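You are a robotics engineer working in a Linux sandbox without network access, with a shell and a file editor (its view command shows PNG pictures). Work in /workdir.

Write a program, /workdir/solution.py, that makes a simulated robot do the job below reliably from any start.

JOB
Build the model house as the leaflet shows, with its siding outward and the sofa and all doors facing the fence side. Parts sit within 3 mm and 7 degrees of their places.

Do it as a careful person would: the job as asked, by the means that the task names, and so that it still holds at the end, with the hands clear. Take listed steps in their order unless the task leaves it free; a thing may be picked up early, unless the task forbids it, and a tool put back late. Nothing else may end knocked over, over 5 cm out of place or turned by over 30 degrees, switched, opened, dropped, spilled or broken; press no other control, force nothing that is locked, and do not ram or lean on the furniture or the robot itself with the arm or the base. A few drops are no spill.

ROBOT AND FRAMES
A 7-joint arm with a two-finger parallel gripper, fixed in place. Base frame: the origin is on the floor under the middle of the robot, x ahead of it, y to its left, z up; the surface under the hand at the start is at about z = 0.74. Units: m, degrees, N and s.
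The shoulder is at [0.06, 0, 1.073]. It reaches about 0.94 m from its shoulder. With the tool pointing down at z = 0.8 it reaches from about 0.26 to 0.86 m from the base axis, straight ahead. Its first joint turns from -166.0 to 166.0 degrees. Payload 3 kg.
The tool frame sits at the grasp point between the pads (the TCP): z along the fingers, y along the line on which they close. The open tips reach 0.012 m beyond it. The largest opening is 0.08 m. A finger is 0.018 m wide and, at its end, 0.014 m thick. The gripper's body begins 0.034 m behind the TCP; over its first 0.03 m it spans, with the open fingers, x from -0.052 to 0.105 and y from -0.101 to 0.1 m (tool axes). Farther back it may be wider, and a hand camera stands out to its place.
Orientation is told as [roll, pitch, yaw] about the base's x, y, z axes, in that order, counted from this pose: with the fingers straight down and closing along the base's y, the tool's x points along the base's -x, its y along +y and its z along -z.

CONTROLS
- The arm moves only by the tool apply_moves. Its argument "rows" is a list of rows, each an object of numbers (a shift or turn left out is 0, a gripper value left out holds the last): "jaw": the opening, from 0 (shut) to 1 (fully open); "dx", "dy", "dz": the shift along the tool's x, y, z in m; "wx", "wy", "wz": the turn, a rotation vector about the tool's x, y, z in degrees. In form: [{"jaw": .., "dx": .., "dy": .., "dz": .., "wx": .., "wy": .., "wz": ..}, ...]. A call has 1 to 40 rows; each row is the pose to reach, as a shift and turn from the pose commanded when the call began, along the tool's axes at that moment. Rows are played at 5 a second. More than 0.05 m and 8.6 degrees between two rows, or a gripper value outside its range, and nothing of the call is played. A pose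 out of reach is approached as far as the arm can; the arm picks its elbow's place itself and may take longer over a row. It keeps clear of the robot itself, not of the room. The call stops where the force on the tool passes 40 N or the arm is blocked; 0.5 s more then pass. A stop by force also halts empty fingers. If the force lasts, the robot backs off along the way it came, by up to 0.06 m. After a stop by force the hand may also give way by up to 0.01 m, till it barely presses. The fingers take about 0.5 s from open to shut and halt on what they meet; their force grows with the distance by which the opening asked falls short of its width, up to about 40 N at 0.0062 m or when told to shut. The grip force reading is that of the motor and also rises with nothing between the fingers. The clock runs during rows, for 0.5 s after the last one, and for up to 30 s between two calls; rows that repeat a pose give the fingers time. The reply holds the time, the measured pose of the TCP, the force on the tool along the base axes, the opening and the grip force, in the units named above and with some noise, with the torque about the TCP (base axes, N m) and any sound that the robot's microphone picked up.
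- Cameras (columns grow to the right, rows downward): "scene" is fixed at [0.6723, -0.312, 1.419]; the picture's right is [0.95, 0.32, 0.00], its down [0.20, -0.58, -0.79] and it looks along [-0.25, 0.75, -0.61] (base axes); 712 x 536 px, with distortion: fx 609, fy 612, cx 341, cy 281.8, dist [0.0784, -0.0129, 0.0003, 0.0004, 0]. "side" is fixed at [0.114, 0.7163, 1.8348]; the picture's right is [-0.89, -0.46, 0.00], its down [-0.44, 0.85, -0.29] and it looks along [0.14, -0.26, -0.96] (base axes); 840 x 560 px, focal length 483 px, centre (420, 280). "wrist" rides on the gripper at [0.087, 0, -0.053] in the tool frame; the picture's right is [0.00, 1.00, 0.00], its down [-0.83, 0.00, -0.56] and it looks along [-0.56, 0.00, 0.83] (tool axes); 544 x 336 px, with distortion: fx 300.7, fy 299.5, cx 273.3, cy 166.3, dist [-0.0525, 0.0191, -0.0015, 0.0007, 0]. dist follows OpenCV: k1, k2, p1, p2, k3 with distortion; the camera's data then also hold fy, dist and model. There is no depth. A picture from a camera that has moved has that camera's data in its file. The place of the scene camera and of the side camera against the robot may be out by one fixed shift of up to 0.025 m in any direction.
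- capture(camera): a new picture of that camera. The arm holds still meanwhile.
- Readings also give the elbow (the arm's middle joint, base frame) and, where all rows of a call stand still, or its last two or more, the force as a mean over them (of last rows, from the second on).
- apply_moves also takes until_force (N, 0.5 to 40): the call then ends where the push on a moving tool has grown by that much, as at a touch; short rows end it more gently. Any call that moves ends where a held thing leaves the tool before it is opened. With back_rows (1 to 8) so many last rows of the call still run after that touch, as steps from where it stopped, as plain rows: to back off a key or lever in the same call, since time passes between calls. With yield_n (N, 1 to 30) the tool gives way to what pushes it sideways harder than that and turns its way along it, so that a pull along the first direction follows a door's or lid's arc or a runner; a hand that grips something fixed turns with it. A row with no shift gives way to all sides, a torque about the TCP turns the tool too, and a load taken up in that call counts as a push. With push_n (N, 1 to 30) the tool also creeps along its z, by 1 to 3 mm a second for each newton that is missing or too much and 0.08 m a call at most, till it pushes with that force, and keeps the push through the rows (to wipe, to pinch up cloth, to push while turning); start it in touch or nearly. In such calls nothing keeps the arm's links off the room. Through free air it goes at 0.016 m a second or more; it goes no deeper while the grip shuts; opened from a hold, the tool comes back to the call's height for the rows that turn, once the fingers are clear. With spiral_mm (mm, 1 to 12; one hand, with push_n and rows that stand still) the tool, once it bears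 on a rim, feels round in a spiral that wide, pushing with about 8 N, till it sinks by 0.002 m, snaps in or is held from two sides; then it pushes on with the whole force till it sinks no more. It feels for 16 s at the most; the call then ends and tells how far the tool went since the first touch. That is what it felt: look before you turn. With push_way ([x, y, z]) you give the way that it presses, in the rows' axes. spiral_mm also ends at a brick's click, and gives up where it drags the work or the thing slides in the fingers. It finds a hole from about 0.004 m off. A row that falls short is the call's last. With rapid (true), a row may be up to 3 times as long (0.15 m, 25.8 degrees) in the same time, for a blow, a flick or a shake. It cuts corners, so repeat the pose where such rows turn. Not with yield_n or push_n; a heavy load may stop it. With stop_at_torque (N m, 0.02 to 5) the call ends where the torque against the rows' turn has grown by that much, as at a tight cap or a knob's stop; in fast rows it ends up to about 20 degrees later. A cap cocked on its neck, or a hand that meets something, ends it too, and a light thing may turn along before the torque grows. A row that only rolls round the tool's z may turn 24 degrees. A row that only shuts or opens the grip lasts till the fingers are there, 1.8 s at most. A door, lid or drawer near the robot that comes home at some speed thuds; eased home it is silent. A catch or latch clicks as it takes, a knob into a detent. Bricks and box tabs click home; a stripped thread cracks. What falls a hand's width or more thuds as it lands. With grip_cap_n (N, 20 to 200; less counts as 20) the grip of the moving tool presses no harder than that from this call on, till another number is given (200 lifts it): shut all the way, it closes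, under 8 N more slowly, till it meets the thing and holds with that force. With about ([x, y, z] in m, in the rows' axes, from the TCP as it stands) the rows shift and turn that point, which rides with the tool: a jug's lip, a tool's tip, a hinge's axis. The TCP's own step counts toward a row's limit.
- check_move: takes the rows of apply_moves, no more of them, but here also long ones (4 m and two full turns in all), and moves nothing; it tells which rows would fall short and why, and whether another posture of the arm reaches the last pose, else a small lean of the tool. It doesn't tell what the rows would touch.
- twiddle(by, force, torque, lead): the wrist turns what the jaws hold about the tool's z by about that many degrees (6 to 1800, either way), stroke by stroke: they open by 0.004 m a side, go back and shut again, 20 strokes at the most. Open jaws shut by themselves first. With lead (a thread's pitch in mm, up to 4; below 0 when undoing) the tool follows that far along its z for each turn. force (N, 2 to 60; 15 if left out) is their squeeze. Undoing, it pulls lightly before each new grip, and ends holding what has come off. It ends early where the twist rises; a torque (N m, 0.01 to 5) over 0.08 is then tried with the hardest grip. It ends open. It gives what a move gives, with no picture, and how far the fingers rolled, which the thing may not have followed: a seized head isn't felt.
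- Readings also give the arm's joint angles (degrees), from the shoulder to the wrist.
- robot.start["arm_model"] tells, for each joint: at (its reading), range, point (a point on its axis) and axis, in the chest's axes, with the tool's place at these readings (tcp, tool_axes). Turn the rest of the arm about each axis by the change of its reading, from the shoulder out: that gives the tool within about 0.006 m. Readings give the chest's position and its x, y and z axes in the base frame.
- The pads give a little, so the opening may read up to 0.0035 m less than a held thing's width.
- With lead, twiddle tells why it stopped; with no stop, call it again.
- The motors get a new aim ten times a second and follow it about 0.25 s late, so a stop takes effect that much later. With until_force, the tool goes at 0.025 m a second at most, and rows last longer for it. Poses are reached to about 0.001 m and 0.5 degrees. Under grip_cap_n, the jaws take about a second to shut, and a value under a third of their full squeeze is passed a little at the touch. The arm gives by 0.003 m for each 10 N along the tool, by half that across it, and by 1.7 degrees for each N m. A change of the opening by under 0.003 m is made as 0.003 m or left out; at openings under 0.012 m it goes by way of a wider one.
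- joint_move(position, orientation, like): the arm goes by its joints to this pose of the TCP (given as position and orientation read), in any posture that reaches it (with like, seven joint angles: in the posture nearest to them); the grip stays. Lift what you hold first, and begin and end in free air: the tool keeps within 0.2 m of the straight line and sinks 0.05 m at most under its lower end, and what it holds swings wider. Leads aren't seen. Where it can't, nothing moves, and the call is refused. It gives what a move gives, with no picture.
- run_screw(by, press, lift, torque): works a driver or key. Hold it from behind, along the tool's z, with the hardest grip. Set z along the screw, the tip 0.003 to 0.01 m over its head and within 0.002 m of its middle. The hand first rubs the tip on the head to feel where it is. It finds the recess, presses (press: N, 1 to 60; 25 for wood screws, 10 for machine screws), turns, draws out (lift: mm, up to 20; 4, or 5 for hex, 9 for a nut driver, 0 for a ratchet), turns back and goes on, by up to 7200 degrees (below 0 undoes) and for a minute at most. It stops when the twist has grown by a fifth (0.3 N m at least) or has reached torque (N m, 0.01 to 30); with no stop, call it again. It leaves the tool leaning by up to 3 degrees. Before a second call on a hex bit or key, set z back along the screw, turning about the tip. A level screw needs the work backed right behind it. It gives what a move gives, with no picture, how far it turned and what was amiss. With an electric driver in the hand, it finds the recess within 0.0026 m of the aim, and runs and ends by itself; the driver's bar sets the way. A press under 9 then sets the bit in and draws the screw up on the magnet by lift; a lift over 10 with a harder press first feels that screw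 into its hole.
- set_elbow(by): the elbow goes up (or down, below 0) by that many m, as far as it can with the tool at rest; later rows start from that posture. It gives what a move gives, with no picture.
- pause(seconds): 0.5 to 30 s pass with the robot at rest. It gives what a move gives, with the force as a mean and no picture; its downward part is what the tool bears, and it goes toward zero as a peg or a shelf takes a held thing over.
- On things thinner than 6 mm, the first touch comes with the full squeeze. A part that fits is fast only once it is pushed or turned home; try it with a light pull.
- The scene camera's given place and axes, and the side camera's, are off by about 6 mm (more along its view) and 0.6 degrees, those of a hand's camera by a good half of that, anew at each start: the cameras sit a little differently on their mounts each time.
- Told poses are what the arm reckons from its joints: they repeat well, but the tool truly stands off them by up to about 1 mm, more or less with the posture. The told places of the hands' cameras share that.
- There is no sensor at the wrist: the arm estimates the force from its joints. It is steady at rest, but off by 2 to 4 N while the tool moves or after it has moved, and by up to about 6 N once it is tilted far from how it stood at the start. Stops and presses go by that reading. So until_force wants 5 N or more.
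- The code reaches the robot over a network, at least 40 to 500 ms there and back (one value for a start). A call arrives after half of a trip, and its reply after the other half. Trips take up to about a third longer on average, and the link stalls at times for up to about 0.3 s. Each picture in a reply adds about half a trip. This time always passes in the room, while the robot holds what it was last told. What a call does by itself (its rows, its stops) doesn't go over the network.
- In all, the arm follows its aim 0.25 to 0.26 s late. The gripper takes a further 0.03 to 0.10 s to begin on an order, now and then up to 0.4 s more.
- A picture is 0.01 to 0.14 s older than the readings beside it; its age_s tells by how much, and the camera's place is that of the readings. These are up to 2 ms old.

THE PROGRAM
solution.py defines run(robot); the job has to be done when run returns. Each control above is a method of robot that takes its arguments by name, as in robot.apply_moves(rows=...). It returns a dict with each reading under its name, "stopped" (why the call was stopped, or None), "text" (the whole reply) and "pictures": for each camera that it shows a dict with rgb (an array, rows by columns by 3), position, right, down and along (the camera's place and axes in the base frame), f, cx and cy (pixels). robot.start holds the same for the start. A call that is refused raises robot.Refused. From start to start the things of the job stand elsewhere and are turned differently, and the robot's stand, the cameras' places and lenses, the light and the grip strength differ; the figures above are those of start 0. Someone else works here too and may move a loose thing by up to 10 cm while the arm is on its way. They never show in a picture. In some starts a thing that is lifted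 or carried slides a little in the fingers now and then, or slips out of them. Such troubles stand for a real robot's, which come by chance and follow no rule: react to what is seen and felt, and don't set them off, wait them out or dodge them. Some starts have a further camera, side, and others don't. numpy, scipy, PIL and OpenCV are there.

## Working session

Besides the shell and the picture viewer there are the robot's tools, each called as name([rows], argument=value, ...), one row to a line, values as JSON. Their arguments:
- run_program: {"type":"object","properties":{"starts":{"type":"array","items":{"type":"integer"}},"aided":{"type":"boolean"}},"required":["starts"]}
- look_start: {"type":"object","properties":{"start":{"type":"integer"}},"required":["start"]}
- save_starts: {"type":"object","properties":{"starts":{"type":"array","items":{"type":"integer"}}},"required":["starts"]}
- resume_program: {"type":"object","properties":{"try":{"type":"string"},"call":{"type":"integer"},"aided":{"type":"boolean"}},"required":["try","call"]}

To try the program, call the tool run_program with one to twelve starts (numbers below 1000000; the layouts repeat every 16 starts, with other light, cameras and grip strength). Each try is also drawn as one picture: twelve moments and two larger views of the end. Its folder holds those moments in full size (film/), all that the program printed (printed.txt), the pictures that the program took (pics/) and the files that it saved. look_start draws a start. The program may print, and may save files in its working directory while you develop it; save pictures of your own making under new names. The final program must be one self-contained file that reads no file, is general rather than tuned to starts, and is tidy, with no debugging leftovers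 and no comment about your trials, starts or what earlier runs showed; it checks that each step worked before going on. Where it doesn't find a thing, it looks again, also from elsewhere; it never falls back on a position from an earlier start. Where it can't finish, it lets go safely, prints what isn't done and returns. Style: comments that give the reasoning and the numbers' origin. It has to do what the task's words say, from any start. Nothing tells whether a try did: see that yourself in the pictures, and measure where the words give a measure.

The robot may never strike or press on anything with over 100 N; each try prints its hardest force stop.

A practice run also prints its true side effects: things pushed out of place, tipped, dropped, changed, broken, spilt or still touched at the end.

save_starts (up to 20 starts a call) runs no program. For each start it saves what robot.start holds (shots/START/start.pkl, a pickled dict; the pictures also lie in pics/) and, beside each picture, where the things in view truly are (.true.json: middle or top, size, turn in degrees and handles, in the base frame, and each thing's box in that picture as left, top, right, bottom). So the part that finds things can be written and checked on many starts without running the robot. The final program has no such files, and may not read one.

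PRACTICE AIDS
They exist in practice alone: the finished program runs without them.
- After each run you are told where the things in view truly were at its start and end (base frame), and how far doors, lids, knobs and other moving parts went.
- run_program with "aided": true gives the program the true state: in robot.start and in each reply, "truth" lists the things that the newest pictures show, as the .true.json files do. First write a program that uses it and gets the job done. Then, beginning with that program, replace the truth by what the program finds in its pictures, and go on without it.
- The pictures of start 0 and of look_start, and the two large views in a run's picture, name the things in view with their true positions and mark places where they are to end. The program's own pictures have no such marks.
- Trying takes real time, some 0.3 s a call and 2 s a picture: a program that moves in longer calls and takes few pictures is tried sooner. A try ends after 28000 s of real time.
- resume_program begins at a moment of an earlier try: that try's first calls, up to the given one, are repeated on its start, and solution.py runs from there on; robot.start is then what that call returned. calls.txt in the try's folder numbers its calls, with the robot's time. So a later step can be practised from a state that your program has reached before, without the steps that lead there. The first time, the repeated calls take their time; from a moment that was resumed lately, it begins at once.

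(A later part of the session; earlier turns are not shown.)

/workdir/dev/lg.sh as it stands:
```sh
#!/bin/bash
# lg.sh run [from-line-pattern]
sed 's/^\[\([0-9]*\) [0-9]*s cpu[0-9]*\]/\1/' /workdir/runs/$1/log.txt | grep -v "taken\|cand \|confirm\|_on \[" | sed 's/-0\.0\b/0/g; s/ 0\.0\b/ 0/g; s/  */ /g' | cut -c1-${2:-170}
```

```bash
cd /workdir && cat dev/replay.py dev/x_log.py dev/build.py; cat src/d_find.py
```

```text
"""dev: offline survey from a run's recorded pictures"""
exec(open('/workdir/dev/st.py').read())
for _m in sorted(glob.glob('/workdir/src/[g-z]_*.py')): exec(compile(open(_m).read(),_m,'exec'),globals())
def all_views(run):
    r=glob.glob(f'/workdir/runs/{run}*')[0]; return [pic(run,int(l.split()[0])) for l in open(r+'/calls.txt') if 'capture' in l]
class Fake:
    class Refused(Exception): pass
    def __init__(s,run):
        k=int(run.split('start')[1])%16; s.start=pickle.load(open(f'/workdir/shots/{k}/start.pkl','rb')); s.start.setdefault('stopped',None)
def offline(run,n=None,tag=''):
    """a Builder in the dumped state n of a run"""
    b=Builder(Fake(run))
    if n is not None:
        f=sorted(glob.glob(f'/workdir/runs/{run}*/st/{n:03d}_*{tag}*.pkl'))[0]; d=pickle.load(open(f,'rb')); dec=lambda x: x and Body(x[0],SHN[x[1]],x[2],x[3])
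        b.things={x[0]:dec(x) for x in d['things']}; b.carriers=d['carriers']; b.held=dec(d['held']); b.sight.mount=d['mount']; b.sight.table_tint=d['white']
        b.table=d['table']; b.used=b.built={'base':'base','rack':'rack',**d['built']}; b.arm.aim=d['aim']; b.arm.at=d['at']; b.arm.width=d['width']; b.arm.skew=d['skew']; b.unknown=TALLEST['loose part']; b.views=[]; b.d=d
        b.top=Body('table',TABLE_TOP,d['top'] if 'top' in d else b.things['leaflet'].at@shift(0,-0.09)); b.put(Body('surroundings',SURROUNDINGS,b.top.at))
    return b
def replay(run):
    b=Builder(Fake(run)); V=all_views(run); b.V=V
    b.look_at=lambda *a: V.pop(0) if V else None
    return b
def mosaic(b,views,frame,xr=(-0.8,0.8),yr=(-0.75,0.4),res=0.003):
    xs,ys=np.meshgrid(np.arange(*xr,res),np.arange(yr[1],yr[0],-res)); P=apply(frame,np.c_[xs.ravel(),ys.ravel(),0*xs.ravel()]); P[:,2]=b.table
    out=np.zeros((len(P),3)); best=np.full(len(P),9.)
    for v in views:
        q=apply(inv(v.tool@b.sight.mount),P); uv,ok=v.pixels(q); ok&=uv[:,1]<FINGER_ROW; dist=np.linalg.norm(q,axis=1); ok&=dist<best
        out[ok]=sample(v.rgb,uv[ok]); best[ok]=dist[ok]
    im=np.ascontiguousarray((255*(out.reshape(xs.shape+(3,))[:,:,::-1]/255)**0.75).astype(np.uint8))
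    px=lambda p:(np.c_[(apply(inv(frame),p)[:,0]-xr[0])/res,(yr[1]-apply(inv(frame),p)[:,1])/res]).astype(np.int32)
    return im,px
def fake_slots(b):
    b.slots=[(Place('rack',(*s,0,y),8),l*MM) for s,l in zip(RACK_FENCE_SLOTS+RACK_WALL_SLOTS,(76,76,119,96,96,119)) for y in (0,180)]
def find_state(run,tag): return int(os.path.basename(sorted(glob.glob(f'/workdir/runs/{run}/st/*{tag}*.pkl'))[0])[:3])
def leg_text(b,r):
    if not r: return 'NO WAY'
    c,leg,place=r; g=leg.grasp; T=[a@h.like@g.tool for a,h in ((leg.start.at,leg.take),(b.goal(place),Stand(leg.start.moved(b.goal(place)),b.room(leg.start.name)).hold(leg.index,False)))]
    return 'total %.1f leg %.1f w%.0f a%d at %s lean %.0f/%.0f -> %s %s up %s'%(c,leg.cost,g.width/MM,g.area,np.round(g.tool[:3,3]/MM),*[np.degrees(np.arccos(-t[2,2]*0.99999))*(1 if t[2,0]>0 else -1) for t in T],place.carrier,np.round(place.at[:2,3]/MM),np.round(place.rest[2,:3],1))
# ---- development logging
import pickle, time, traceback, os
_LOG = []
_S = {'n': 0, 't': 0, 'truth': None}
def L(*a):
    with open('log.txt', 'a') as f: print('[%d %.0fs cpu%.0f]' % (_S['n'], _S['t'], time.process_time()), *a, file=f)
def fmt(a):
    s = step_of(a); return ' '.join('%.1f' % v for v in np.r_[s[:3] * 1000, np.degrees(s[3:])])
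class _R:
    def __init__(s, r): s.r = r; s.start = r.start; s.Refused = r.Refused
    def __getattr__(s, k):
        f = getattr(s.r, k)
        def g(**kw):
            _S['n'] += 1
            try: rep = f(**kw)
            except s.r.Refused as e: L('REFUSED', k, e); raise
            if rep.get('t'): _S['t'] = rep['t']
            if k == 'capture':
                _S['truth'] = rep.get('truth'); _S['pic'] = _S['n']
            else:
                extra = {a: b for a, b in kw.items() if a != 'rows'}
                txt = rep['text']; snd = [l for l in txt.split('\n') if 'sound' in l.lower() or 'heard' in l.lower()]
                if k != 'apply_moves' or (rep['stopped'] and 'as much as was asked' not in rep['stopped']) or snd or 'short' in txt:
                    L('  call', k, extra if k != 'joint_move' else '', 'stopped:', rep['stopped'], snd, 'F', rep.get('ft_force'), 'w', rep.get('grip_width'), 'j', rep.get('joint angles'), txt[:200] if 'short' in txt else '')
                with open('calls.log', 'a') as fh: print(_S['n'], k, extra, len(kw.get('rows', [])), rep['position'], rep['orientation'], rep['ft_force'], rep['grip_width'], rep['gripper_force'], rep['joint angles'], rep['stopped'], file=fh)
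            return rep
        return g
def _wrap(cls, name, before=None, after=None):
    f = getattr(cls, name)
    def g(self, *a, **k):
        c = before(self, *a, **k) if before else None
        r = f(self, *a, **k)
        if after: after(self, r, c, *a, **k)
        return r
    setattr(cls, name, g)
def _F(f): return 'e%.2f p%.2f' % (f.edges, f.paint)
_SHAPES = {**KINDS, 'base': BASE, 'rack': RACK, 'full rack': FULL_RACK, 'leaflet': LEAFLET, 'surroundings': SURROUNDINGS}
def _sn(sh): return [k for k, v in _SHAPES.items() if v is sh][0]
def _dump(b, tag, **more):
    enc = lambda x: x and (x.name, _sn(x.shape), x.at, x.held)
    os.makedirs('st', exist_ok=True)
    pickle.dump(dict(things=[enc(x) for x in b.things.values()], carriers=dict(b.carriers), held=enc(b.held), mount=b.sight.mount, white=b.sight.table_tint,
        table=b.table, built=dict(b.used), done=[x.name for x in b.done], lost=[enc(x) for x in b.lost.values()], slots=[l for _, l in getattr(b, 'slots', [])], **more, width=b.arm.width, skew=b.arm.skew, aim=b.arm.aim, at=b.arm.at, truth=_S['truth'], pic=_S.get('pic'),
        top=b.top.at if b.top else None), open('st/%03d_%s.pkl' % (_S['n'], tag), 'wb'))
def _vs_truth(body, b):
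    body = body.moved(inv(b.arm.skew) @ body.at)
    best = None
    for t in _S['truth'] or []:
        if not isinstance(t, dict) or 'centre' not in t: continue
        c = apply(body.at, body.shape.hull); c = (c.min(0) + c.max(0)) / 2 if 0 else apply(body.at, body.shape.middle); d = c - t['centre']
        if _sn(body.shape).split()[-1] in t['name'] and (best is None or np.linalg.norm(d) < np.linalg.norm(best[0])): best = d, wrap(yaw_of(body.at) - t['yaw'], min(body.shape.period, 180) or 1e-9), t.get('tilt')
    return 'vs truth %s yaw %.1f tilt %s' % (np.round(best[0] * 1000, 1), best[1], best[2]) if best else ''
#HOOKS
_run = run
def run(robot):
    try: _run(_R(robot))
    except Exception: L(traceback.format_exc()); print(traceback.format_exc()[-600:])
    L('END')
"""build.py [final] [state=RUN:N] [extra dev modules]: concatenates src modules (+ logging unless final) into solution.py"""
import sys,os,glob,base64
parts=[open(f).read().strip('\n') for f in sorted(glob.glob('/workdir/src/*.py'))]
args=sys.argv[1:]
if 'final' not in args:
    parts.append(open('/workdir/dev/x_log.py').read().replace('#HOOKS',open('/workdir/dev/hooks.py').read()))
    for m in args:
        if m.startswith('state='):
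            r,n=m[6:].split(':'); f=sorted(glob.glob(f'/workdir/runs/{r}*/st/{int(n):03d}_*.pkl'))[0]; print(f)
            parts.append('import base64\n_STATE=pickle.loads(base64.b64decode(%r))\n'%base64.b64encode(open(f,'rb').read())+open('/workdir/dev/x_resume.py').read())
        else: parts.append(open(f'/workdir/dev/{m}.py').read())
open('/workdir/solution.py','w').write('\n\n\n'.join(parts)+'\n')
compile(open('/workdir/solution.py').read(),'solution.py','exec')
# ---------------------------------------------------------------- finding things

RESTING = (5, 5, 0.4, 0.15, 0.15, 6)   # leeway of a thing that stands on something level
CELL = 4 * MM


def grid_step(shape):
    return float(np.clip(shape.radius / 14, 1.5 * MM, 10 * MM))


def turned_about_middle(shape, at, axis, angles):
    pivot = pose(apply(at, shape.middle))
    return [pivot @ turn(axis, angle) @ inv(pivot) @ at for angle in angles]


def turn_step(shape):
    """An angle that moves the shape's rim by a little more than a step of the search."""
    return np.degrees(1.6 * grid_step(shape) / shape.radius)


class Finder(Sight):
    """Finds shapes in pictures: first by their paint, then by their edges."""

    def patches(self, view, paints):
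        if paints == ("steel",):
            # Grey on the grey table: a patch that is darker and bluer than a plain table round it.
            tint = view.tint - self.table_tint.astype(np.float32)
            own, around = cv2.GaussianBlur(tint, (0, 0), 2), cv2.medianBlur(
                np.clip(tint * 100 + 128, 0, 255).astype(np.uint8), 41) / np.float32(100) - 1.28
            odd = np.clip((own - around) @ [-10, 10, -1.5], 0, 1)
            return (odd * (np.abs(own) < (0.1, 0.1, 0.9)).all(2)
                    * (np.abs(around) < (0.04, 0.04, 0.55)).all(2)).astype(np.float32)
        return np.max([self.likeness(view.tint, paint) for paint in paints], axis=0)

    def covered(self, view, bodies):
        """The pixels that these bodies or the fingers take up."""
        mask = np.zeros(view.rgb.shape[:2], np.uint8)
        mask[FINGER_ROW:] = 1
        for body in bodies:
            for corners in body.shape.corners:
                points = apply(self.in_camera(view, body), corners)
                if points[:, 2].min() > 0.03:
                    cv2.fillConvexPoly(mask, cv2.convexHull(view.pixels(points)[0].astype(np.int32)), 1)
        return cv2.dilate(mask, np.ones((5, 5), np.uint8)).astype(np.float32)

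    def from_above(self, views, images, centre, span, height, others=()):
        """Cells of a level plane, and the mean of what the images show there beside the others."""
        line = np.arange(-span, span, CELL)
        cells = np.stack(np.meshgrid(centre[0] + line, centre[1] + line, [height]), -1).reshape(-1, 3)
        total, looks = np.zeros((2, len(cells)))
        for view, image in zip(views, images):
            uv, inside = view.pixels(apply(inv(view.tool @ self.mount), cells))
            inside[inside] = sample(self.covered(view, others), uv[inside]) < 0.5
            total[inside] += sample(image, uv[inside])
            looks += inside
        return cells, (total / (looks + 0.6)).reshape(len(line), -1)

    def seeds(self, views, shape, height, centre, span, others):
        """Places where all views that look there see a patch of its paint, the best first."""
        patches = [self.patches(view, shape.paints) for view in views]
        cells, level = self.from_above(views, patches, centre, span, height, others)
        width = np.sort(shape.high - shape.low)[1] / CELL
        level = ndimage.gaussian_filter(level, width / 4)
        # A small thing is a patch on its own, not a piece of a large one.
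        level = level - 0.7 * ndimage.gaussian_filter(level, width)
        peaks = np.flatnonzero((level == ndimage.maximum_filter(level, max(width, 5))) & (level > 0.02))
        return cells[peaks[np.argsort(-level.ravel()[peaks])]]

    def best_views(self, views, point, count):
        """The nearest views that have a point well inside their picture."""
        ranked = []
        for view in views:
            own = apply(inv(view.tool @ self.mount), [point])
            (u, v), inside = (a[0] for a in view.pixels(own))
            edge = min(u, view.size[0] - u, v, FINGER_ROW + 40 - v)
            if inside and edge > 0:
                ranked.append((np.linalg.norm(own) + 0.3 * max(0, 1 - edge / 60), view))
        return [view for _, view in sorted(ranked, key=lambda r: r[0])[:count]]

    def judge(self, views, body, others):
        return Finding(body, *self.quality(views, body, others))

    def locate(self, views, body, others, starts, span, leeway=RESTING, axes=(X, Y), keep=3):
        """Searches about these poses and fits the best; gives Findings, the best first."""
        shape, step, out = body.shape, grid_step(body.shape), []
        for at in self.search(views, body, others, starts, span, step, axes, keep):
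            if step > 2.5 * MM:
                near = turned_about_middle(shape, at, np.cross(*axes), np.linspace(-1, 1, 9) * turn_step(shape))
                at = self.search(views, body, others, near, 1.6 * step, step / 4, axes, keep=1)[0]
            out.append(self.judge(views, self.fit(views, body.moved(at), others, leeway, (4, 2))[0], others))
        return sorted(out, key=lambda f: -f.merit)

    def either_way(self, views, body, others):
        """A standing body fitted as it is and turned round, the better Finding first."""
        both = []
        for at in (body.at, body.at @ turn(Z, 180)):
            both += self.locate(views, body, others, [at], 2 * grid_step(body.shape) + 0.1 * body.shape.radius)[:1]
        return sorted(both, key=lambda f: -f.merit)

    def standing_near(self, views, body, others, floor, point, span):
        """The best Finding of a body that stands upright near a point, turned any way."""
        shape = body.shape
        start = shift(point[0], point[1], floor - shape.low[2]) @ pose(-shape.middle * [1, 1, 0])
        starts = turned_about_middle(shape, start, Z, np.arange(0, shape.period + 1e-3, turn_step(shape)))
        return self.locate(views, body, others, starts, span)[0]


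class Finding:
    def __init__(self, body, edges, paint, support=0):
        self.body, self.edges, self.paint, self.support = body, edges, paint, support
        # The right paint alone proves little: the table is as pale as a fence.
        self.merit = edges + min(paint, 1.7 * edges)
```

```bash
cd /workdir && for s in 8 11; do sh dev/lg.sh 019_start$s 200 | grep -n "PLACED\|PRINT" | grep -B12 -m1 "wall 4 wasn't found" | cut -c1-170; echo; done; sh dev/lg.sh 019_start8 200 | grep "NOT PLACED"; sh dev/lg.sh 019_start11 200 | grep "NOT PLACED"
```

```text
273:684 PLACED sofa e0.82 p0.40 0.3 0.8 0.2 0.4 0.4 -0.6 vs truth [-0.4 -0.3 -0.1] yaw -1.0 tilt 0
274:684 PLACED heater e0.79 p0.43 0.4 -0.5 0.2 0.1 -0.7 0 vs truth [-0.7 0.2 0.3] yaw 0 tilt 0
275:684 PLACED wall 2 e0.89 p0.35 0 -0.1 0 0 -0.8 0.4 vs truth [-0.2 -0.8 -0.6] yaw 0 tilt 0
276:684 PLACED wall 3 e0.88 p0.71 0.7 0.2 0 0 -0.4 0.1 vs truth [-0.7 -0.4 -0.6] yaw -0.3 tilt 0
277:684 PLACED wall 1 e0.94 p0.72 -0.4 0.3 0.1 0.3 0 0 vs truth [-0.4 -0.2 -0.2] yaw -0.4 tilt 0
278:684 PLACED wall 4 e0.84 p0.82 -0.5 0.1 -0.5 0.1 0.1 0.1 vs truth [-0.8 -0.8 -0.8] yaw -0.3 tilt 0
279:684 PLACED garage e0.89 p0.68 0.4 -0.4 -0.2 0 -0.6 0.1 vs truth [-0.5 -0.3 -0.6] yaw -0.3 tilt 0
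284:695 PRINT attic floor: it slipped out of the fingers
297:731 PLACED attic floor e0.77 p0.84 -0.7 -0.7 0 -0.4 0 -0.3 vs truth [ 0.1 0.1 -0.4] yaw 0.4 tilt 0
299:739 PLACED wall 3 e0.80 p0.61 -0.7 -0.1 0.3 0.1 1.0 -0.1 vs truth [-0.1 0. -0.3] yaw -0.5 tilt 0
300:739 PLACED wall 1 e0.90 p0.81 -0.5 -0.2 0.8 0.1 0.2 0.1 vs truth [-0.8 -0.5 0.6] yaw -0.4 tilt 0
301:739 NOT PLACED wall 4 e0.87 p0.77 -1.3 -1.0 4.1 0.6 1.2 0.6 vs truth [1.3 0. 3.8] yaw 0.2 tilt 0
314:816 PRINT window wall: the wall 4 wasn't found

465:908 PRINT garage: it doesn't go in
471:918 PLACED garage e0.83 p0.76 0.1 0.2 -0.3 0 -0.1 -0.1 vs truth [-0.5 -0.2 -0.8] yaw -0.4 tilt 0
474:927 PLACED sofa e0.80 p0.36 -0.1 -0.3 0.4 0.2 0.4 -0.3 vs truth [-0.7 -0.3 -0.6] yaw 0.2 tilt 0
475:927 PLACED wall 2 e0.88 p0.30 -0.5 -0.1 0.1 -0.3 0 -0.5 vs truth [-0.1 -1.1 -1.2] yaw 0 tilt 0
476:927 PLACED wall 3 e0.80 p0.77 0.2 0.3 0.2 0.4 0.3 -0.4 vs truth [-0.2 -0.5 -0.8] yaw 0.1 tilt 0
477:927 PLACED wall 1 e0.90 p0.67 -0.5 -0.1 0.4 0 0.6 0 vs truth [-0.5 -0.9 -0.6] yaw 0.5 tilt 0
478:927 PLACED wall 4 e0.78 p0.77 -0.1 0 0 -0.2 -0.5 0 vs truth [ 0.1 -1. -1. ] yaw 0.4 tilt 0
484:937 PRINT attic floor: it slipped out of the fingers
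498:974 PLACED attic floor e0.77 p0.86 0.4 0.4 0.1 -0.4 0 0.1 vs truth [-0.4 0. -1. ] yaw -0.4 tilt 0
500:982 NOT PLACED wall 3 e0.69 p0.58 0.5 -0.5 1.2 -8.6 0.7 -0.5 vs truth [-0. 3.5 -0.3] yaw -0.1 tilt 0
513:1051 PLACED wall 1 e0.90 p0.82 0.4 -0.3 1.3 -0.1 -0.4 -0.4 vs truth [-0.9 -1.1 0.4] yaw 0.1 tilt 0
514:1051 NOT PLACED wall 4 e0.84 p0.70 -3.7 -1.5 5.2 0.5 2.4 0.8 vs truth [ 1.9 -2.7 4.5] yaw 1.3 tilt 0
527:1112 PRINT window wall: the wall 4 wasn't found

133 NOT PLACED heater e0.30 p0.66 -3.0 -1.5 -2.8 0.9 -0.9 -0.4 vs truth [-1.7 2. -0.9] yaw 0 tilt 0
274 NOT PLACED heater e0.25 p0.64 -3.0 -0.3 0.3 -0.5 -1.6 0.3 vs truth [-1.8 -0. 2.2] yaw 0 tilt 0
371 NOT PLACED wall 2 e0.67 p0.66 -0.6 0.6 0.6 -5.0 0.2 0.6 vs truth [-0.5 0.7 -0.2] yaw 14.5 tilt 90
739 NOT PLACED wall 4 e0.87 p0.77 -1.3 -1.0 4.1 0.6 1.2 0.6 vs truth [1.3 0. 3.8] yaw 0.2 tilt 0
1938 NOT PLACED doghouse e0.32 p0.88 0.1 1.2 -0.9 -1.8 -0.6 -0.5 vs truth [-1.3 -1.8 3.4] yaw -1.1 tilt 0
2152 NOT PLACED fence 1 e0.70 p0.89 -3.4 1.2 -0.2 1.4 0.3 0.4 vs truth [ 0.4 -0.3 -3.8] yaw -41.5 tilt 90
103 NOT PLACED sofa e0.45 p0.78 0 5.8 -3.3 -0.4 0.5 1.7 vs truth [-0.2 -0.2 0.9] yaw 1.5 tilt 0
328 NOT PLACED wall 3 e0.62 p0.78 13.3 -0.6 3.8 -0.3 -10.0 -0.1 vs truth [-11.5 -2.1 -2.8] yaw -0.5 tilt 11
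982 NOT PLACED wall 3 e0.69 p0.58 0.5 -0.5 1.2 -8.6 0.7 -0.5 vs truth [-0. 3.5 -0.3] yaw -0.1 tilt 0
1051 NOT PLACED wall 4 e0.84 p0.70 -3.7 -1.5 5.2 0.5 2.4 0.8 vs truth [ 1.9 -2.7 4.5] yaw 1.3 tilt 0
1748 NOT PLACED doghouse e0.31 p0.38 5.0 0.1 -2.2 0.1 -0.6 -0.2 vs truth [2.9 0. 1.7] yaw -0.5 tilt 0
1873 NOT PLACED fence 2 e0.57 p0.86 -0.9 1.2 -4.2 0.7 1.7 0.3 vs truth [-3.6 2.7 -1.1] yaw -80.1 tilt 90
```

```bash
cd /workdir && sed -n 60,282p src/c_view.py
```

```text
        self._ridges = {}

    def ridges(self, slack):
        """For eight directions, how surely an edge across it lies within slack pixels."""
        if slack not in self._ridges:
            level = cv2.blur(self.smooth.mean(2), (7, 7))[..., None] + 40
            gx, gy = (cv2.Sobel(self.smooth, -1, i, 1 - i) / 8 * 100 / level for i in (1, 0))
            steps = np.array([np.linalg.norm(gx * np.cos(a) + gy * np.sin(a), axis=2)
                              for a in np.arange(8) * np.pi / 8])
            steps = np.maximum(steps - 1.5 * np.roll(steps, 4, axis=0) - 1, 0)
            disc = cv2.getStructuringElement(cv2.MORPH_ELLIPSE, (2 * slack - 1,) * 2)
            self._ridges[slack] = np.array([
                cv2.GaussianBlur(cv2.dilate(s / (s + 2), disc), (0, 0), 0.6 * slack) for s in steps], np.float16)
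        return self._ridges[slack]

    def pixels(self, points):
        """Projects points given in the camera's frame; also tells which fall in the picture."""
        depth = np.maximum(points[:, 2], 1e-3)
        x, y = np.clip(points[:, 0] / depth, -2, 2), np.clip(points[:, 1] / depth, -2, 2)
        k1, k2, p1, p2, k3 = self.dist
        r2 = x * x + y * y
        gain = 1 + r2 * (k1 + r2 * (k2 + r2 * k3))
        uv = np.c_[x * gain + 2 * p1 * x * y + p2 * (r2 + 2 * x * x),
                   y * gain + 2 * p2 * x * y + p1 * (r2 + 2 * y * y)] * self.focal + self.centre
        return uv, (points[:, 2] > 0.02) & (r2 < 1.6) & ((uv > 2) & (uv < self.size - 3)).all(1)


def way_of(normal):
    """Which of a View's eight ridge pictures holds the edges with these normals."""
    return np.round(np.arctan2(normal[..., 1], normal[..., 0]) * 8 / np.pi).astype(int) % 8


def sample(image, uv):
    """Bilinear values of an image at pixel positions of any array shape."""
    spots = np.ascontiguousarray(uv, np.float32).reshape(-1, 2)
    count = len(spots)
    spots = np.r_[spots, np.zeros((-count % 512 + 512, 2), np.float32)].reshape(-1, 512, 2)
    values = cv2.remap(image, spots, None, cv2.INTER_LINEAR, borderMode=cv2.BORDER_REPLICATE)
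    return values.reshape(-1, *image.shape[2:])[:count].reshape(uv.shape[:-1] + image.shape[2:])


def find_edges(view, uv, normal, reach):
    """Looks along each normal for a step in colour; gives its offset (px) and strength."""
    offsets = np.arange(-reach - 2.0, reach + 2.01, 0.5)
    tangent = normal[:, ::-1] * [-1, 1]
    grid = uv[:, None] + offsets[:, None] * normal[:, None]
    profile = sum(sample(view.smooth, grid + side * tangent[:, None]) for side in (-1, 0, 1)) / 3
    slope = np.linalg.norm(profile[:, 2:] - profile[:, :-2], axis=2)
    slope = slope / (profile[:, 1:-1].mean((1, 2))[:, None] + 40) * 100
    offsets = offsets[1:-1]
    peak = np.zeros_like(slope, bool)
    peak[:, 1:-1] = (slope[:, 1:-1] >= slope[:, :-2]) & (slope[:, 1:-1] > slope[:, 2:])
    # Of several steps the nearer one wins unless the other is much stronger.
    merit = peak * np.sqrt(slope) * np.exp(-0.5 * (offsets / (0.7 * reach)) ** 2)
    best = np.clip(merit.argmax(1), 1, len(offsets) - 2)
    rows = np.arange(len(uv))
    left, mid, right = (slope[rows, best + k] for k in (-1, 0, 1))
    fine = 0.25 * (left - right) / np.minimum(left - 2 * mid + right, -1e-6)
    return offsets[best] + np.clip(fine, -0.25, 0.25), mid * peak[rows, best]


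class Sight:
    """Lays shapes over pictures and fits their poses to the edges seen."""
    WEAKEST = 2.5   # a step of this strength just stands out from the grain

    def __init__(self):
        self.mount = TOLD_MOUNT.copy()
        self.table_tint = np.zeros(3)

    def in_camera(self, view, body):
        return inv(self.mount) @ (body.at if body.held else inv(view.tool) @ body.at)

    def unhidden(self, view, points, body, others):
        """Which of these points of a body (camera frame) no finger or other body covers."""
        free = np.ones(len(points), bool)
        for other in [body, *others, *fingers(view.opening)]:
            if other is body or other.name != body.name:
                back = inv(self.in_camera(view, other))
                # Other things count a little larger, to keep their outlines out of the search.
                grow = -0.25 * MM if other is body else other.shape.halo
                free &= other.shape.first_hit(back[:3, 3], apply(back, points), grow) == 1
        return free

    def outline(self, view, body, others, spacing=3.0):
        """Visible edge samples: indices, camera points, pixels and normals in the picture."""
        shape, at = body.shape, self.in_camera(view, body)
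        rays = unit(shape.points - inv(at)[:3, 3])
        f1, f2 = -(rays * shape.n1).sum(1), -(rays * shape.n2).sum(1)
        rim = (f1 > 0) != (f2 > 0)
        depth = np.maximum(shape.points @ at[2, :3] + at[2, 3], 0.02)
        across = np.cross(rays, shape.along)
        length = np.linalg.norm(across, axis=1) * shape.EDGE_STEP * MM * view.focal[0] / depth
        # An inner edge of a face seen at a grazing angle melts into that face's other edge.
        keep = (rim | ((np.minimum(f1, f2) > 0.1) & ~shape.rim_only)) & (shape.rank < length / spacing)
        index = np.flatnonzero(keep)
        out = unit(shape.n1[index] + shape.n2[index])
        across = unit(across[index])
        across *= np.where((across * out).sum(1) < 0, -1, 1)[:, None]
        own = shape.points[index] + shape.bevel[index, None] * np.where(rim[index, None], across, out)
        points = apply(at, own)
        uv, good = view.pixels(points)
        good[good] = self.unhidden(view, apply(at, shape.sharp[index[good]]), body, others)
        index, points, uv = index[good], points[good], uv[good]
        ahead = view.pixels(points + shape.along[index] @ at[:3, :3].T * 0.1 * MM)[0]
        return index, points, uv, unit(ahead - uv)[:, ::-1] * [-1, 1]

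    def measure(self, view, body, others, reach, spacing=3.0):
        """Edge offsets (px), their weights, and their slopes by a small move in the camera frame."""
        index, points, uv, normal = self.outline(view, body, others, spacing)
        offset, strength = find_edges(view, uv, normal, reach)
        weight = np.clip((strength - self.WEAKEST) / (3 * self.WEAKEST), 0, 1)
        by_shift = np.c_[normal, -(normal * points[:, :2]).sum(1) / points[:, 2]]
        by_shift *= view.focal[0] / points[:, 2:]
        return index, offset, weight, np.c_[by_shift, np.cross(points, by_shift)]

    def fit(self, views, body, others, leeway, reaches=(5, 3, 2), calibrate=False, known=()):
        """Moves a body onto its edges in the views; with calibrate, the camera's mount too.

        leeway: how far it may be from where it stands, in mm along and degrees about the axes
        of its parent frame. Returns the moved body and the spread of its pose, in the same units.
        """
        scale = np.tile([MM] * 3 + [np.radians(1)] * 3, 2)
        leeway = np.r_[leeway, MOUNT_LEEWAY if calibrate else np.full(6, 1e-4)]
        moved = np.zeros(12)
        for reach in reaches:
            for _ in range(6):
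                pivot = pose(apply(body.at, body.shape.middle))
                lhs, rhs = np.diag(leeway ** -2.0), -moved / leeway ** 2
                for view, thing in itertools.product(views, [body, *known]):
                    index, offset, weight, slope = self.measure(view, thing, others, reach)
                    weight = weight / (1 + (offset / (0.35 * reach)) ** 2) ** 2 / 0.4 ** 2
                    # The samples of one edge share its error, which is larger on a rounded edge.
                    shared = (0.1 * MM + 0.25 * thing.shape.bevel[index]) * np.linalg.norm(slope[:, :3], axis=1)
                    line = thing.shape.line_of[index]
                    weight = weight / (1 + (shared ** 2 + 0.1 ** 2) * np.bincount(line, weight)[line])
                    by_body = slope @ carry_over(self.in_camera(view, body.moved(pivot)))
                    rows = np.c_[by_body * (thing is body), -slope] * scale
                    lhs += rows.T @ (rows * weight[:, None])
                    rhs += rows.T @ (weight * offset)
                step = np.linalg.solve(lhs, rhs)
                moved += step
                body = body.moved(pivot @ from_step((step * scale)[:6]) @ inv(pivot) @ body.at)
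                if calibrate:
                    self.mount = self.mount @ from_step((step * scale)[6:])
                if np.abs(step).max() < 0.025 * reach:
                    break
        return body, np.sqrt(np.diag(np.linalg.inv(lhs)))[:6]

    def take_white(self, views):
        """The table is the commonest plain grey; its tint stands for the light and the camera."""
        tints = np.concatenate([v.tint[:FINGER_ROW:4, ::4].reshape(-1, 3) for v in views])
        for width in (0.25, 0.08):
            plain = (np.abs(tints - self.table_tint)[:, :2] < width).all(1) & (tints[:, 2] > np.log(45))
            self.table_tint = np.median(tints[plain], axis=0)

    def likeness(self, tints, paints):
        """From 0 to 1: how well tints (last axis) match a paint, or a row of paints."""
        known = np.array([PAINTS[p] for p in np.atleast_1d(paints)], np.float32).reshape(-1, 6)
        off = (tints - self.table_tint.astype(np.float32) - known[:, :3]) / known[:, 3:]
        return np.exp(-0.25 * (off * off).sum(-1))

    def spots_in_view(self, view, body, others):
        """Camera points and paints of the spots that the camera has a fair look at."""
        shape, at = body.shape, self.in_camera(view, body)
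        points = apply(at, shape.spot_points)
        good = view.pixels(points)[1] & ((unit(points) * (shape.spot_normals @ at[:3, :3].T)).sum(1) < -0.25)
        good[good] = self.unhidden(view, points[good], body, others)
        return points[good], shape.spot_paints[good]

    def paint_match(self, views, body, others):
        """The likeness of each spot in view, and the spots' paints."""
        seen = [(view, *self.spots_in_view(view, body, others)) for view in views]
        return (np.concatenate([self.likeness(sample(v.tint, v.pixels(points)[0]), paints)
                                for v, points, paints in seen]),
                np.concatenate([paints for _, _, paints in seen]))

    def quality(self, views, body, others):
        """The shares of its edges and of its paint that are where they should be,
        and how many more of its edge samples are found than chance would find."""
        found = [self.measure(view, body, others, 2) for view in views]
        edges = np.concatenate([weight * np.exp(-offset ** 2 / 2) for _, offset, weight, _ in found])
        paint, _ = self.paint_match(views, body, others)
        return edges.sum() / (len(edges) + 10), (paint.sum() + 1) / (len(paint) + 2), (edges - 0.3).sum()

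    def shows(self, views, body, others):
        """Whether enough of a body would be in the pictures to judge it by."""
        return sum(len(self.outline(view, body, others)[0]) for view in views) > 40

    def search(self, views, body, others, starts, span, step, axes, keep):
        """Slides the body about each starting pose, along two axes; gives the best poses."""
        line = np.arange(-int(span / step), int(span / step) + 1) * step
        grid = (line[:, None, None] * axes[0] + line[:, None] * axes[1]).reshape(-1, 3)
        found = []
        for start in starts:
            trial, sums = body.moved(start), np.zeros((4, len(grid)))
            for view in views:
                distance = np.linalg.norm(apply(self.in_camera(view, trial), body.shape.middle))
                slack = int(np.clip(0.5 * step * view.focal[0] / distance + 0.7, 1, 8))
                moves = grid @ self.in_camera(view, body.moved(np.eye(4)))[:3, :3].T
                _, edge_points, _, normal = self.outline(view, trial, others, spacing=1.5 + 2.5 * slack)
                spot_points, paints = self.spots_in_view(view, trial, others)
                points = np.r_[edge_points, spot_points]
                uv, inside = view.pixels((moves[:, None] + points).reshape(-1, 3))
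                u, v = np.round(uv * inside[:, None]).astype(int).T.reshape(2, len(grid), len(points))
                inside, n = inside.reshape(u.shape), len(edge_points)
                edges = view.ridges(slack)[way_of(normal), v[:, :n], u[:, :n]] * inside[:, :n].astype(float)
                paint = self.likeness(view.tint[v[:, n:], u[:, n:]], paints) * inside[:, n:]
                sums += [edges.sum(1), inside[:, :n].sum(1), paint.sum(1), inside[:, n:].sum(1)]
            score = sums[0] / (sums[1] + 6) + (sums[2] + 0.5) / (sums[3] + 2)
            found.append((score.max(), pose(grid[score.argmax()]) @ start))
        best = []
        for _, at in sorted(found, key=lambda f: -f[0]):
            if len(best) < keep and all(apart(at, b)[0] > 2.5 * step or apart(at, b)[1] > 25 for b in best):
                best.append(at)
        return best


def carry_over(a):
    """Takes a small move (shift, turn) given in a pose's own frame to its parent frame."""
    out = np.zeros((6, 6))
    out[:3, :3] = out[3:, 3:] = a[:3, :3]
    out[:3, 3:] = np.cross(a[:3, 3], a[:3, :3].T).T
    return out
```

```bash
cd /workdir && cat > dev/lg2.sh <<'EOF'
#!/bin/bash
# lg2.sh run from to : compact part of a log
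sh /workdir/dev/lg.sh $1 400 | awk -v a=$2 -v b=$3 '$1>=a && $1<=b' | grep -v "see_stand\|push10 ok\|push5 ok" | sed -E 's/\| slid e[0-9.]+ p[0-9.]+( -?[0-9.]+){6}//; s/vs truth/vt/; s/ j \[.*//; s/ \[\] F/ F/; s/call apply_moves//; s/\[ +/[/g; s/\. / /g; s/\.\]/]/g' | cut -c1-${4:-165}
EOF
sh dev/lg2.sh 019_start8 60 420
```

```text
62 see_part e0.81 p0.70 0.2 0 0.2 0 0 0.2 vt [-0.1 -0.1 -0.3] yaw -0.3 tilt 0
69 see_held e0.66 p0.50 0.2 0 0 0 0.1 0  vt [0.7 0.2 0 ] yaw -0.2 tilt 0
72 push5 STOP at-end [0.4 0.4 2.4] F [0 -0.6 1.6]
77 PLACED sofa e0.80 p0.63 -0.2 0.3 -0.2 0.2 0.2 -0.6 vt [0 0.4 -0.6] yaw -0.1 tilt 0
85 PLACED sofa e0.82 p0.68 -0.2 0.1 -0.3 0.3 0.2 -1.0 vt [-0.4 0 -0.8] yaw -0.4 tilt 0
85 TAKE heater c0.4 w18 a96 at [0 0 30] lean -0 j7 -5 up [0 0 1]
90 see_part e0.61 p0.66 -0.3 0.1 0.3 0 0 -0.9 vt [-0.7 -0 0.3] yaw 0 tilt 0
96 TEST DROP heater share 0.45 [0.236 0.509 0.853]
96 PRINT heater: it slipped out of the fingers
104 trace heater ['1.49 e0.52 p0.64', '1.49 e0.52 p0.64', '1.35 e0.48 p0.57'] [0.162 0.426 0.749] up [1 0.02 0.01] vt [-0.6 -0.8 0.5] yaw 0 tilt 90
113 trace heater ['1.66 e0.52 p0.64', '1.65 e0.53 p0.64', '1.36 e0.47 p0.59'] [0.163 0.427 0.749] up [0.88 0.48 0.01] vt [-0.5 -0.4 -0.3] yaw 0 tilt 90
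113 TAKE heater c7.3 w18 a85 at [-8 0 34] lean -19 j7 -1 up [0.88 0.48 0.01]
117 see_part e0.65 p0.66 -0.3 0.2 -0.6 -0.1 0 0 vt [-0.6 0.1 -0.5] yaw 0 tilt 90
122 TO None [500 -245] up [0.17 0 0.98] lean 60
123 call set_elbow {'by': 0.2} stopped: None F [0.9, 1.3, 1.1] w 0.0164
125 see_held e0.39 p0.55 -0.1 0.1 -0.1 0 0.1 0.1  vt [0.3 0.3 -0.5] yaw 0 tilt 11
133 NOT PLACED heater e0.30 p0.66 -3.0 -1.5 -2.8 0.9 -0.9 -0.4 vt [-1.7 2 -0.9] yaw 0 tilt 0
133 PRINT heater: it doesn't seem to sit right
134 call set_elbow {'by': 0.2} stopped: None F [-0.9, -1.5, 1.3] w 0.08
142 trace heater ['1.77 e0.60 p0.75', '1.76 e0.60 p0.75', '1.32 e0.53 p0.73'] [0.557 -0.015 0.763] up [0 -0 1] vt [-0.9 -0.3 0.5] yaw 0 tilt 0
143 call set_elbow {'by': 0.2} stopped: None F [1.0, -0.5, 0.9] w 0.08
147 call set_elbow {'by': 0.2} stopped: None F [0.7, 1.0, 1.2] w 0.08
153 trace heater ['2.02 e0.62 p0.71', '2.01 e0.62 p0.71', '1.84 e0.62 p0.74'] [0.558 -0.015 0.764] up [-0.01 0 1 ] vt [-0.5 0.1 0.9] yaw 0 tilt 0
153 TAKE heater c0.3 w18 a96 at [0 0 30] lean 0 j7 -1 up [-0 0 1]
158 see_part e0.60 p0.75 0 -0.3 0.4 0 0 0.4 vt [-0.2 -0 0.4] yaw 0 tilt 0
164  {} stopped: stopped in row 6: the held thing left the tool; the commanded pose is now the measured one F [-0.7, 0, 0.9] w 0
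164 PRINT heater: it slipped out of the fingers
172 trace heater ['1.72 e0.61 p0.63', '1.70 e0.61 p0.61', '1.53 e0.60 p0.63'] [0.49 -0.04 0.749] up [-0.27 0.96 0 ] vt [-0.4 -0.4 0.5] yaw 0 tilt 90
181 trace heater ['1.96 e0.65 p0.62', '1.96 e0.65 p0.62', '1.77 e0.56 p0.65'] [0.49 -0.04 0.749] up [-0.09 -1 -0.01] vt [-0.3 -0.7 -0.2] yaw 0 tilt 90
181 TAKE heater c0.6 w18 a112 at [8 0 20] lean 5 j7 -75 up [-0.09 -1 -0.01]
185 call set_elbow {'by': 0.2} stopped: None F [1.1, -0.2, 1.2] w 0.08
187 see_part e0.67 p0.59 0.2 0.2 0.2 0 0.2 0 vt [-0.1 -0.7 -0.6] yaw 0 tilt 90
192 TO None [500 -245] up [-1 0 0] lean 0
194 see_held e0.28 p0.60 -0.5 0 -0.1 0 0.2 0  vt [0.6 0.4 0.1] yaw 0 tilt 90
197 push5 STOP at-end [0 0.1 3.2] F [-0.5 -0.2 1.6]
202 PLACED heater e0.67 p0.57 0.5 0.7 0 0 0 -0.1 vt [-0.4 0.3 -0 ] yaw 0 tilt 90
202 TAKE heater c7.2 w18 a85 at [-8 0 34] lean -20 j7 -181 up [1 0 0]
203 call set_elbow {'by': 0.2} stopped: None F [2.8, -0.3, 1.4] w 0.08
208 see_part e0.35 p0.60 0.2 0.8 6.3 -1.4 0 0 vt [6.1 -0.3 -0.4] yaw 0 tilt 90
208 PRINT heater: it isn't where it was
217 trace heater ['1.60 e0.51 p0.66', '1.60 e0.51 p0.66', '1.38 e0.38 p0.68'] [0.552 -0.016 0.749] up [0.07 -1 0.01] vt [-1.6 -0 0 ] yaw 0 tilt 90
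226 trace heater ['1.87 e0.59 p0.61', '1.85 e0.59 p0.60', '1.72 e0.53 p0.64'] [0.553 -0.016 0.748] up [-0.09 -1 0 ] vt [-0.4 0.1 -0.8] yaw 0 tilt 90
226 TAKE heater c0.8 w18 a112 at [-8 0 30] lean -5 j7 -17 up [-0.09 -1 0 ]
231 see_part e0.63 p0.63 -0.3 -0.6 0.2 0 0.2 0 vt [-0.5 0.2 -0.2] yaw 0 tilt 90
236 TO None [500 -245] up [0 1 0] lean -0
237  {} stopped: stopped in row 5: the held thing left the tool; the commanded pose is now the measured one F [-0.7, 0, -0.5] w 0
237 PRINT heater: it slipped out of the fingers
245 trace heater ['1.57 e0.55 p0.60', '1.57 e0.55 p0.60', '1.36 e0.39 p0.63'] [0.545 -0.013 0.749] up [0.14 -0.99 0.01] vt [-1.1 -0.5 -0 ] yaw 0 tilt 90
254 trace heater ['1.87 e0.58 p0.61', '1.86 e0.58 p0.61', '1.66 e0.51 p0.66'] [0.546 -0.013 0.749] up [-0.04 -1 0.01] vt [-0.4 -0.3 -0.4] yaw 0 tilt 90
254 TAKE heater c7.2 w18 a85 at [-8 0 34] lean -20 j7 -181 up [-0 -1 0]
258 see_part e0.63 p0.56 -0.2 -0.2 0.2 0.1 0.4 0 vt [-0.2 -0.3 -0.4] yaw 0 tilt 90
263 TO None [500 -245] up [-0.17 0 0.98] lean 60
266 see_held e0.45 p0.51 0 0.2 0 0.1 0.5 0.3  vt [-0.2 -0.1 -0.7] yaw 0 tilt 10
269 push5 STOP at-end [0.2 0.3 3 ] F [-1.3 0.2 2.1]
274 NOT PLACED heater e0.25 p0.64 -3.0 -0.3 0.3 -0.5 -1.6 0.3 vt [-1.8 -0 2.2] yaw 0 tilt 0
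274 PRINT heater: it doesn't seem to sit right
275 call set_elbow {'by': 0.2} stopped: None F [-2.1, 0.4, 1.0] w 0.08
283 trace heater ['1.87 e0.61 p0.78', '1.86 e0.61 p0.78', '1.43 e0.55 p0.79'] [0.558 -0.015 0.762] up [-0.02 0.02 1 ] vt [-0.2 -0 -0.9] yaw 0 tilt 0
287 call set_elbow {'by': 0.2} stopped: None F [-0.7, 0.7, 1.1] w 0.08
293 trace heater ['2.14 e0.63 p0.74', '2.12 e0.63 p0.73', '1.93 e0.63 p0.72'] [0.558 -0.014 0.764] up [-0.01 -0 1 ] vt [-0.3 0.1 0.8] yaw 0 tilt 0
293 TAKE heater c0.3 w18 a96 at [0 0 30] lean 0 j7 6 up [-0 -0 1]
297 call set_elbow {'by': 0.2} stopped: None F [-1.6, 0.6, 0.3] w 0.08
299 see_part e0.61 p0.71 0.2 -0.4 0.2 0 0 -5.5 vt [0.1 -0 0.1] yaw 0 tilt 0
306 see_held e0.70 p0.56 0.1 0 0 0.1 0 0  vt [0.3 0.6 -0.8] yaw 0 tilt 0
309 push5 STOP at-end [-0.1 -0.1 2.7] F [-0.5 0.6 1.4]
314 PLACED heater e0.77 p0.50 -0.6 -0.1 -0.2 -0.4 -0.2 -0.5 vt [-0.4 -0.1 -0.3] yaw 0 tilt 0
322 PLACED sofa e0.82 p0.65 -0.2 0.2 -0.2 0.4 0.3 -1.3 vt [-0.4 0 -0.5] yaw -0.7 tilt 0
322 PLACED heater e0.73 p0.38 0.5 -0.4 0.2 0.5 -0.7 0.2 vt [-0.7 -0.5 0.3] yaw 0 tilt 0
322 TAKE wall 2 c0.3 w6 a256 at [0 0 53] lean 0 j7 -42 up [0 0 1]
327 see_part e0.90 p0.74 -3.8 0 -0.1 0.1 0 -0.2 vt [0.1 0.2 -1 ] yaw -0.7 tilt 0
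333 TEST DROP wall 2 share 0.93 [0.219 0.628 0.83 ]
333 PRINT left wall: it slipped out of the fingers
341 trace wall 2 ['3.50 e0.91 p0.83', '3.50 e0.91 p0.83', '3.19 e0.78 p0.78', '1.41 e0.34 p0.62'] [0.236 0.584 0.776] up [-0.26 -0.96 -0 ] vt [0.4 -0.3 -0.6] yaw -0.
350 trace wall 2 ['5.02 e0.88 p0.82', '5.01 e0.88 p0.82', '4.65 e0.76 p0.79', '1.54 e0.22 p0.61'] [0.236 0.584 0.776] up [-0.27 -0.96 0.01] vt [0.4 -0.2 -0.7] yaw -0
350 TAKE wall 2 c15.1 w70 a13 at [31 -13 27] lean -25 j7 -161 up [-0.27 -0.96 0.01]
354 see_part e0.85 p0.77 -0.1 0.3 0.2 0.1 -0.1 0 vt [0.6 -0.2 -0.9] yaw -0.4 tilt 90
359 TO None [500 -245] up [-1 0 0] lean 50
362 see_held e0.46 p0.63 0.4 0 0 0.1 -0.2 -0.1  vt [0 0.7 0.4] yaw -16.5 tilt 90
365 push5 STOP at-end [0.1 0.4 2.8] F [-1.8 0 1.9]
371 NOT PLACED wall 2 e0.67 p0.66 -0.6 0.6 0.6 -5.0 0.2 0.6 vt [-0.5 0.7 -0.2] yaw 14.5 tilt 90
371 PRINT left wall: it doesn't seem to sit right
375 call set_elbow {'by': 0.2} stopped: None F [-2.6, 0.4, 2.6] w 0.08
378 call set_elbow {'by': 0.2} stopped: None F [0.5, 0.4, 2.0] w 0.08
381 call set_elbow {'by': 0.2} stopped: None F [-0.5, 1.4, 0.5] w 0.08
383 trace wall 2 ['2.59 e0.81 p0.81', '2.59 e0.81 p0.81', '2.48 e0.78 p0.80', '1.57 e0.75 p0.26'] [0.553 -0.012 0.788] up [-1 -0 -0] vt [-0.6 -0.2 -0.2] yaw -63.6 ti
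384 call set_elbow {'by': 0.2} stopped: None F [0.8, 0.3, 1.1] w 0.08
388 call set_elbow {'by': 0.2} stopped: None F [-0.1, 1.5, 1.3] w 0.08
394 trace wall 2 ['4.03 e0.83 p0.83', '4.03 e0.83 p0.83', '3.81 e0.78 p0.81', '2.19 e0.78 p0.27'] [0.554 -0.012 0.788] up [-1 -0 -0] vt [-0.5 -0.1 -0.5] yaw -72.9 ti
394 TAKE wall 2 c6.3 w6 a256 at [0 0 53] lean 60 j7 -3 up [-1 -0 -0]
398 call set_elbow {'by': 0.2} stopped: None F [0.6, -1.0, -0.9] w 0.08
400 see_part e0.81 p0.83 -0.4 0.4 0.1 0.1 0 0.2 vt [-0.6 0.4 -0.1] yaw 8.0 tilt 90
405 TO base [-138 35] up [0 0 1] lean -30
408 see_held e0.80 p0.68 0.1 0 0 0 0 0  vt [-0.2 0.2 0.4] yaw 0.4 tilt 0
411 push5 STOP at-end [0.5 0.4 2.6] F [-0.3 -0.2 2.8]
416 PLACED wall 2 e0.88 p0.56 -0.5 0.4 0 0.3 0 -0.3 vt [0.3 -0.6 -0.4] yaw 0.3 tilt 0
```

```bash
cd /workdir && sh dev/lg2.sh 019_start8 1 3000 | grep -v set_elbow | awk '/TAKE pool/{f=1} f' | head -64
```

```text
1579 TAKE pool c2.6 w50 a72 at [5 0 20] lean -0 j7 6 up [0 0 1]
1584 see_part e0.76 p0.81 0.2 0.4 0.4 -0.2 -0.2 -2.7 vt [-0 -0.7 0 ] yaw 0 tilt 0
1590 TEST DROP pool share 0.74 [0.412 0.45 0.84 ]
1590 PRINT pool: it slipped out of the fingers
1599 trace pool ['3.98 e0.92 p0.86', '3.97 e0.91 p0.86', '1.20 e0.77 p0.12'] [0.395 0.425 0.787] up [0 0.01 1 ] vt [0 -0.2 -0.4] yaw 0 tilt 0
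1609 trace pool ['7.08 e0.85 p0.86', '7.07 e0.85 p0.85', '2.40 e0.74 p0.14'] [0.396 0.425 0.787] up [0 -0.01 1 ] vt [0.4 -0.2 -0.2] yaw 0 tilt 0
1609 TAKE pool c1.6 w50 a72 at [0 0 20] lean -0 j7 -1 up [0 -0.01 1 ]
1614 see_part e0.75 p0.88 0.1 0.3 -0.2 0.2 0.2 0.8 vt [0.3 -0.1 -0.3] yaw 0 tilt 0
1621 see_held e0.65 p0.65 -0.6 0 0.5 -0.3 -1.5 0  vt [0.3 0.4 -0.6] yaw 0 tilt 0
1623 push5 STOP at-end [0.4 0.9 13.2] F [0.1 -0.4 2.4]
1624 see_held e0.67 p0.66 0.1 0 -0.1 -0.2 -1.1 0  vt [-0.2 0.9 -0.8] yaw 0 tilt 0
1626 push5 STOP at-end [-0.6 0.5 13.6] F [0.5 1 2.2]
1627 see_held e0.66 p0.58 0.1 0 0 -0.1 -0.7 0  vt [-0.2 0.7 -0.7] yaw 0 tilt 0
1629 push5 STOP at-end [0.5 0.3 13.7] F [0.2 1.3 2.8]
1630 see_held e0.67 p0.61 0.2 0 0 0 -1.1 0  vt [-0.1 1.4 -0.6] yaw 0 tilt 0
1632 push5 STOP at-end [0.3 -0 13.8] F [0.2 0.9 2.2]
1633 see_held e0.67 p0.70 0.2 0 0 0 -0.8 0  vt [-0.1 1.3 -0.5] yaw 0 tilt 1
1635 push5 STOP at-end [-0.3 -0.1 13.9] F [-0.4 2.2 3.2]
1636 see_held e0.67 p0.65 0.2 0.1 0 0.2 -1.3 0  vt [-0.7 1.3 -0.4] yaw 0 tilt 0
1636 PRINT pool: it doesn't go in
1636 TO None [450 -70] up [0 0 1] lean -0
1637  {} stopped: stopped in row 11: the held thing left the tool; the commanded pose is now the measured one ['heard: thud'] F [0.8, 1.6, 2.1] w 0
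1637 PRINT pool: it slipped out of the fingers
1645 trace pool ['3.78 e0.88 p0.90', '3.75 e0.88 p0.90', '1.14 e0.76 p0.17'] [0.526 0.297 0.75 ] up [-0 -0.01 1 ] vt [-0.4 -0.5 -0 ] yaw 0 tilt 0
1654 trace pool ['5.06 e0.82 p0.92', '5.03 e0.82 p0.92', '1.43 e0.75 p0.24'] [0.526 0.297 0.749] up [-0.01 0 1 ] vt [-0.2 -0.2 -0.5] yaw 0 tilt 0
1654 TAKE pool c1.6 w50 a72 at [0 0 20] lean -0 j7 6 up [-0 0 1]
1660 see_part e0.73 p0.90 -0.2 0 0.2 -0.1 -0.1 -2.4 vt [-0.1 -0.2 -0.1] yaw 0 tilt 0
1667 see_held e0.66 p0.61 -1.2 -0.1 0.3 -0.2 -1.2 0  vt [-0.5 1.3 -0.2] yaw 0 tilt 0
1669 push5 STOP at-end [-0.2 0.5 13.3] F [-1.8 0.3 3.8]
1670 see_held e0.67 p0.62 0.1 0 0 -0.1 -0.9 0  vt [-0.8 0.8 -0.6] yaw 0 tilt 0
1672 push5 STOP at-end [0 0.2 13.6] F [1.8 -0.4 1.9]
1673 see_held e0.67 p0.64 0.2 0 0 0 -1.0 0  vt [-0.4 0.6 -0.6] yaw 0 tilt 0
1675 push5 STOP at-end [0.1 0 14.1] F [1.1 1.3 2.6]
1676 see_held e0.68 p0.63 0 0 0 0 -0.1 0  vt [-0.3 1.3 -1 ] yaw 0 tilt 1
1678 push5 STOP at-end [-0 0.2 13.6] F [-0.6 1.1 3.9]
1679 see_held e0.67 p0.65 0.2 0 0 0 -1.1 0  vt [-0.4 1.3 -0.4] yaw 0 tilt 0
1681 push5 STOP at-end [0.1 -0.1 13.8] F [-1.2 0.1 4.4]
1682 see_held e0.67 p0.61 0.2 0 0 0.1 -1.1 0  vt [-0.4 1.1 -0.4] yaw 0 tilt 0
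1682 PRINT pool: it doesn't go in
1682 TO None [450 -70] up [0 0 1] lean -0
1684 see_held e0.72 p0.69 0 0.1 -0.1 0.3 0.3 0  vt [1.9 -0.3 -0.3] yaw 0 tilt 1
1686  {'until_force': 5} stopped: stopped in row 1: the held thing left the tool; the commanded pose is now the measured one F [0.0, 0.2, 4.9] w 0
1686 PRINT pool: it slipped out of the fingers
1694 trace pool ['3.79 e0.89 p0.86', '3.76 e0.88 p0.86', '1.42 e0.86 p0.17'] [0.636 0.162 0.75 ] up [-0 0.01 1 ] vt [-0.7 -1.4 -0.1] yaw 0 tilt 0
1703 trace pool ['5.12 e0.85 p0.89', '5.11 e0.85 p0.89', '1.48 e0.80 p0.23'] [0.636 0.162 0.75 ] up [-0.01 0 1 ] vt [-0.6 -1.1 -0.5] yaw 0 tilt 0
1703 TAKE pool c1.6 w50 a72 at [0 0 20] lean -0 j7 6 up [-0 0 1]
1708 see_part e0.77 p0.86 -0.3 -0.4 0.2 -0.1 -0.1 -7.2 vt [-0.4 -0.8 0.2] yaw 0 tilt 0
1715 see_held e0.67 p0.64 -0.9 0 0.8 -0.3 -1.2 0  vt [-0.3 0.5 -0.4] yaw 0 tilt 0
1717 push5 STOP at-end [1.4 0.5 13.2] F [-1 -0.5 3.8]
1718 see_held e0.68 p0.59 0.1 -0.1 0.1 -0.3 -1.1 0  vt [-0.4 0.9 -0.6] yaw 0 tilt 0
1720 push5 STOP at-end [0 1.3 13.5] F [0.4 0.5 2.6]
1721 see_held e0.68 p0.68 0.1 0 0 -0.1 -0.6 0  vt [-0.5 1.5 -0.6] yaw 0 tilt 0
1723 push5 STOP at-end [0.5 0.1 13.4] F [0.4 -0.8 2.8]
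1724 see_held e0.68 p0.61 0.2 0 0 0 -1.3 0  vt [-0.1 0.4 -0.8] yaw 0 tilt 0
1726 push5 STOP at-end [0.3 0.6 13.5] F [-1.2 0.4 2.8]
1727 see_held e0.68 p0.53 0.3 0 -0.1 -0.1 -1.2 0  vt [-0 0.8 -0.6] yaw 0 tilt 0
1729 push5 STOP at-end [0.6 0.3 13.9] F [0 2.5 4.2]
1730 see_held e0.67 p0.66 0.2 0 0 0 -1.2 0  vt [0.1 0.7 -0.6] yaw 0 tilt 0
1730 PRINT pool: it doesn't go in
1730 TO None [450 -70] up [0 0 1] lean -0
1732 see_held e0.75 p0.73 -0.1 0.1 0 0.1 0.4 0  vt [1.3 0 -0.8] yaw 0 tilt 1
1735 push5 STOP at-end [-0.2 -0.6 2.7] F [-1.8 -0.4 3.3]
1740 PLACED pool e0.78 p0.87 1.1 0.7 0.3 -0.3 -0.1 -1.1 vt [-0.3 -0.5 -0.1] yaw 0 tilt 0
1740 TAKE pool c1.6 w50 a72 at [0 0 20] lean -0 j7 -1 up [0 0 1]
```

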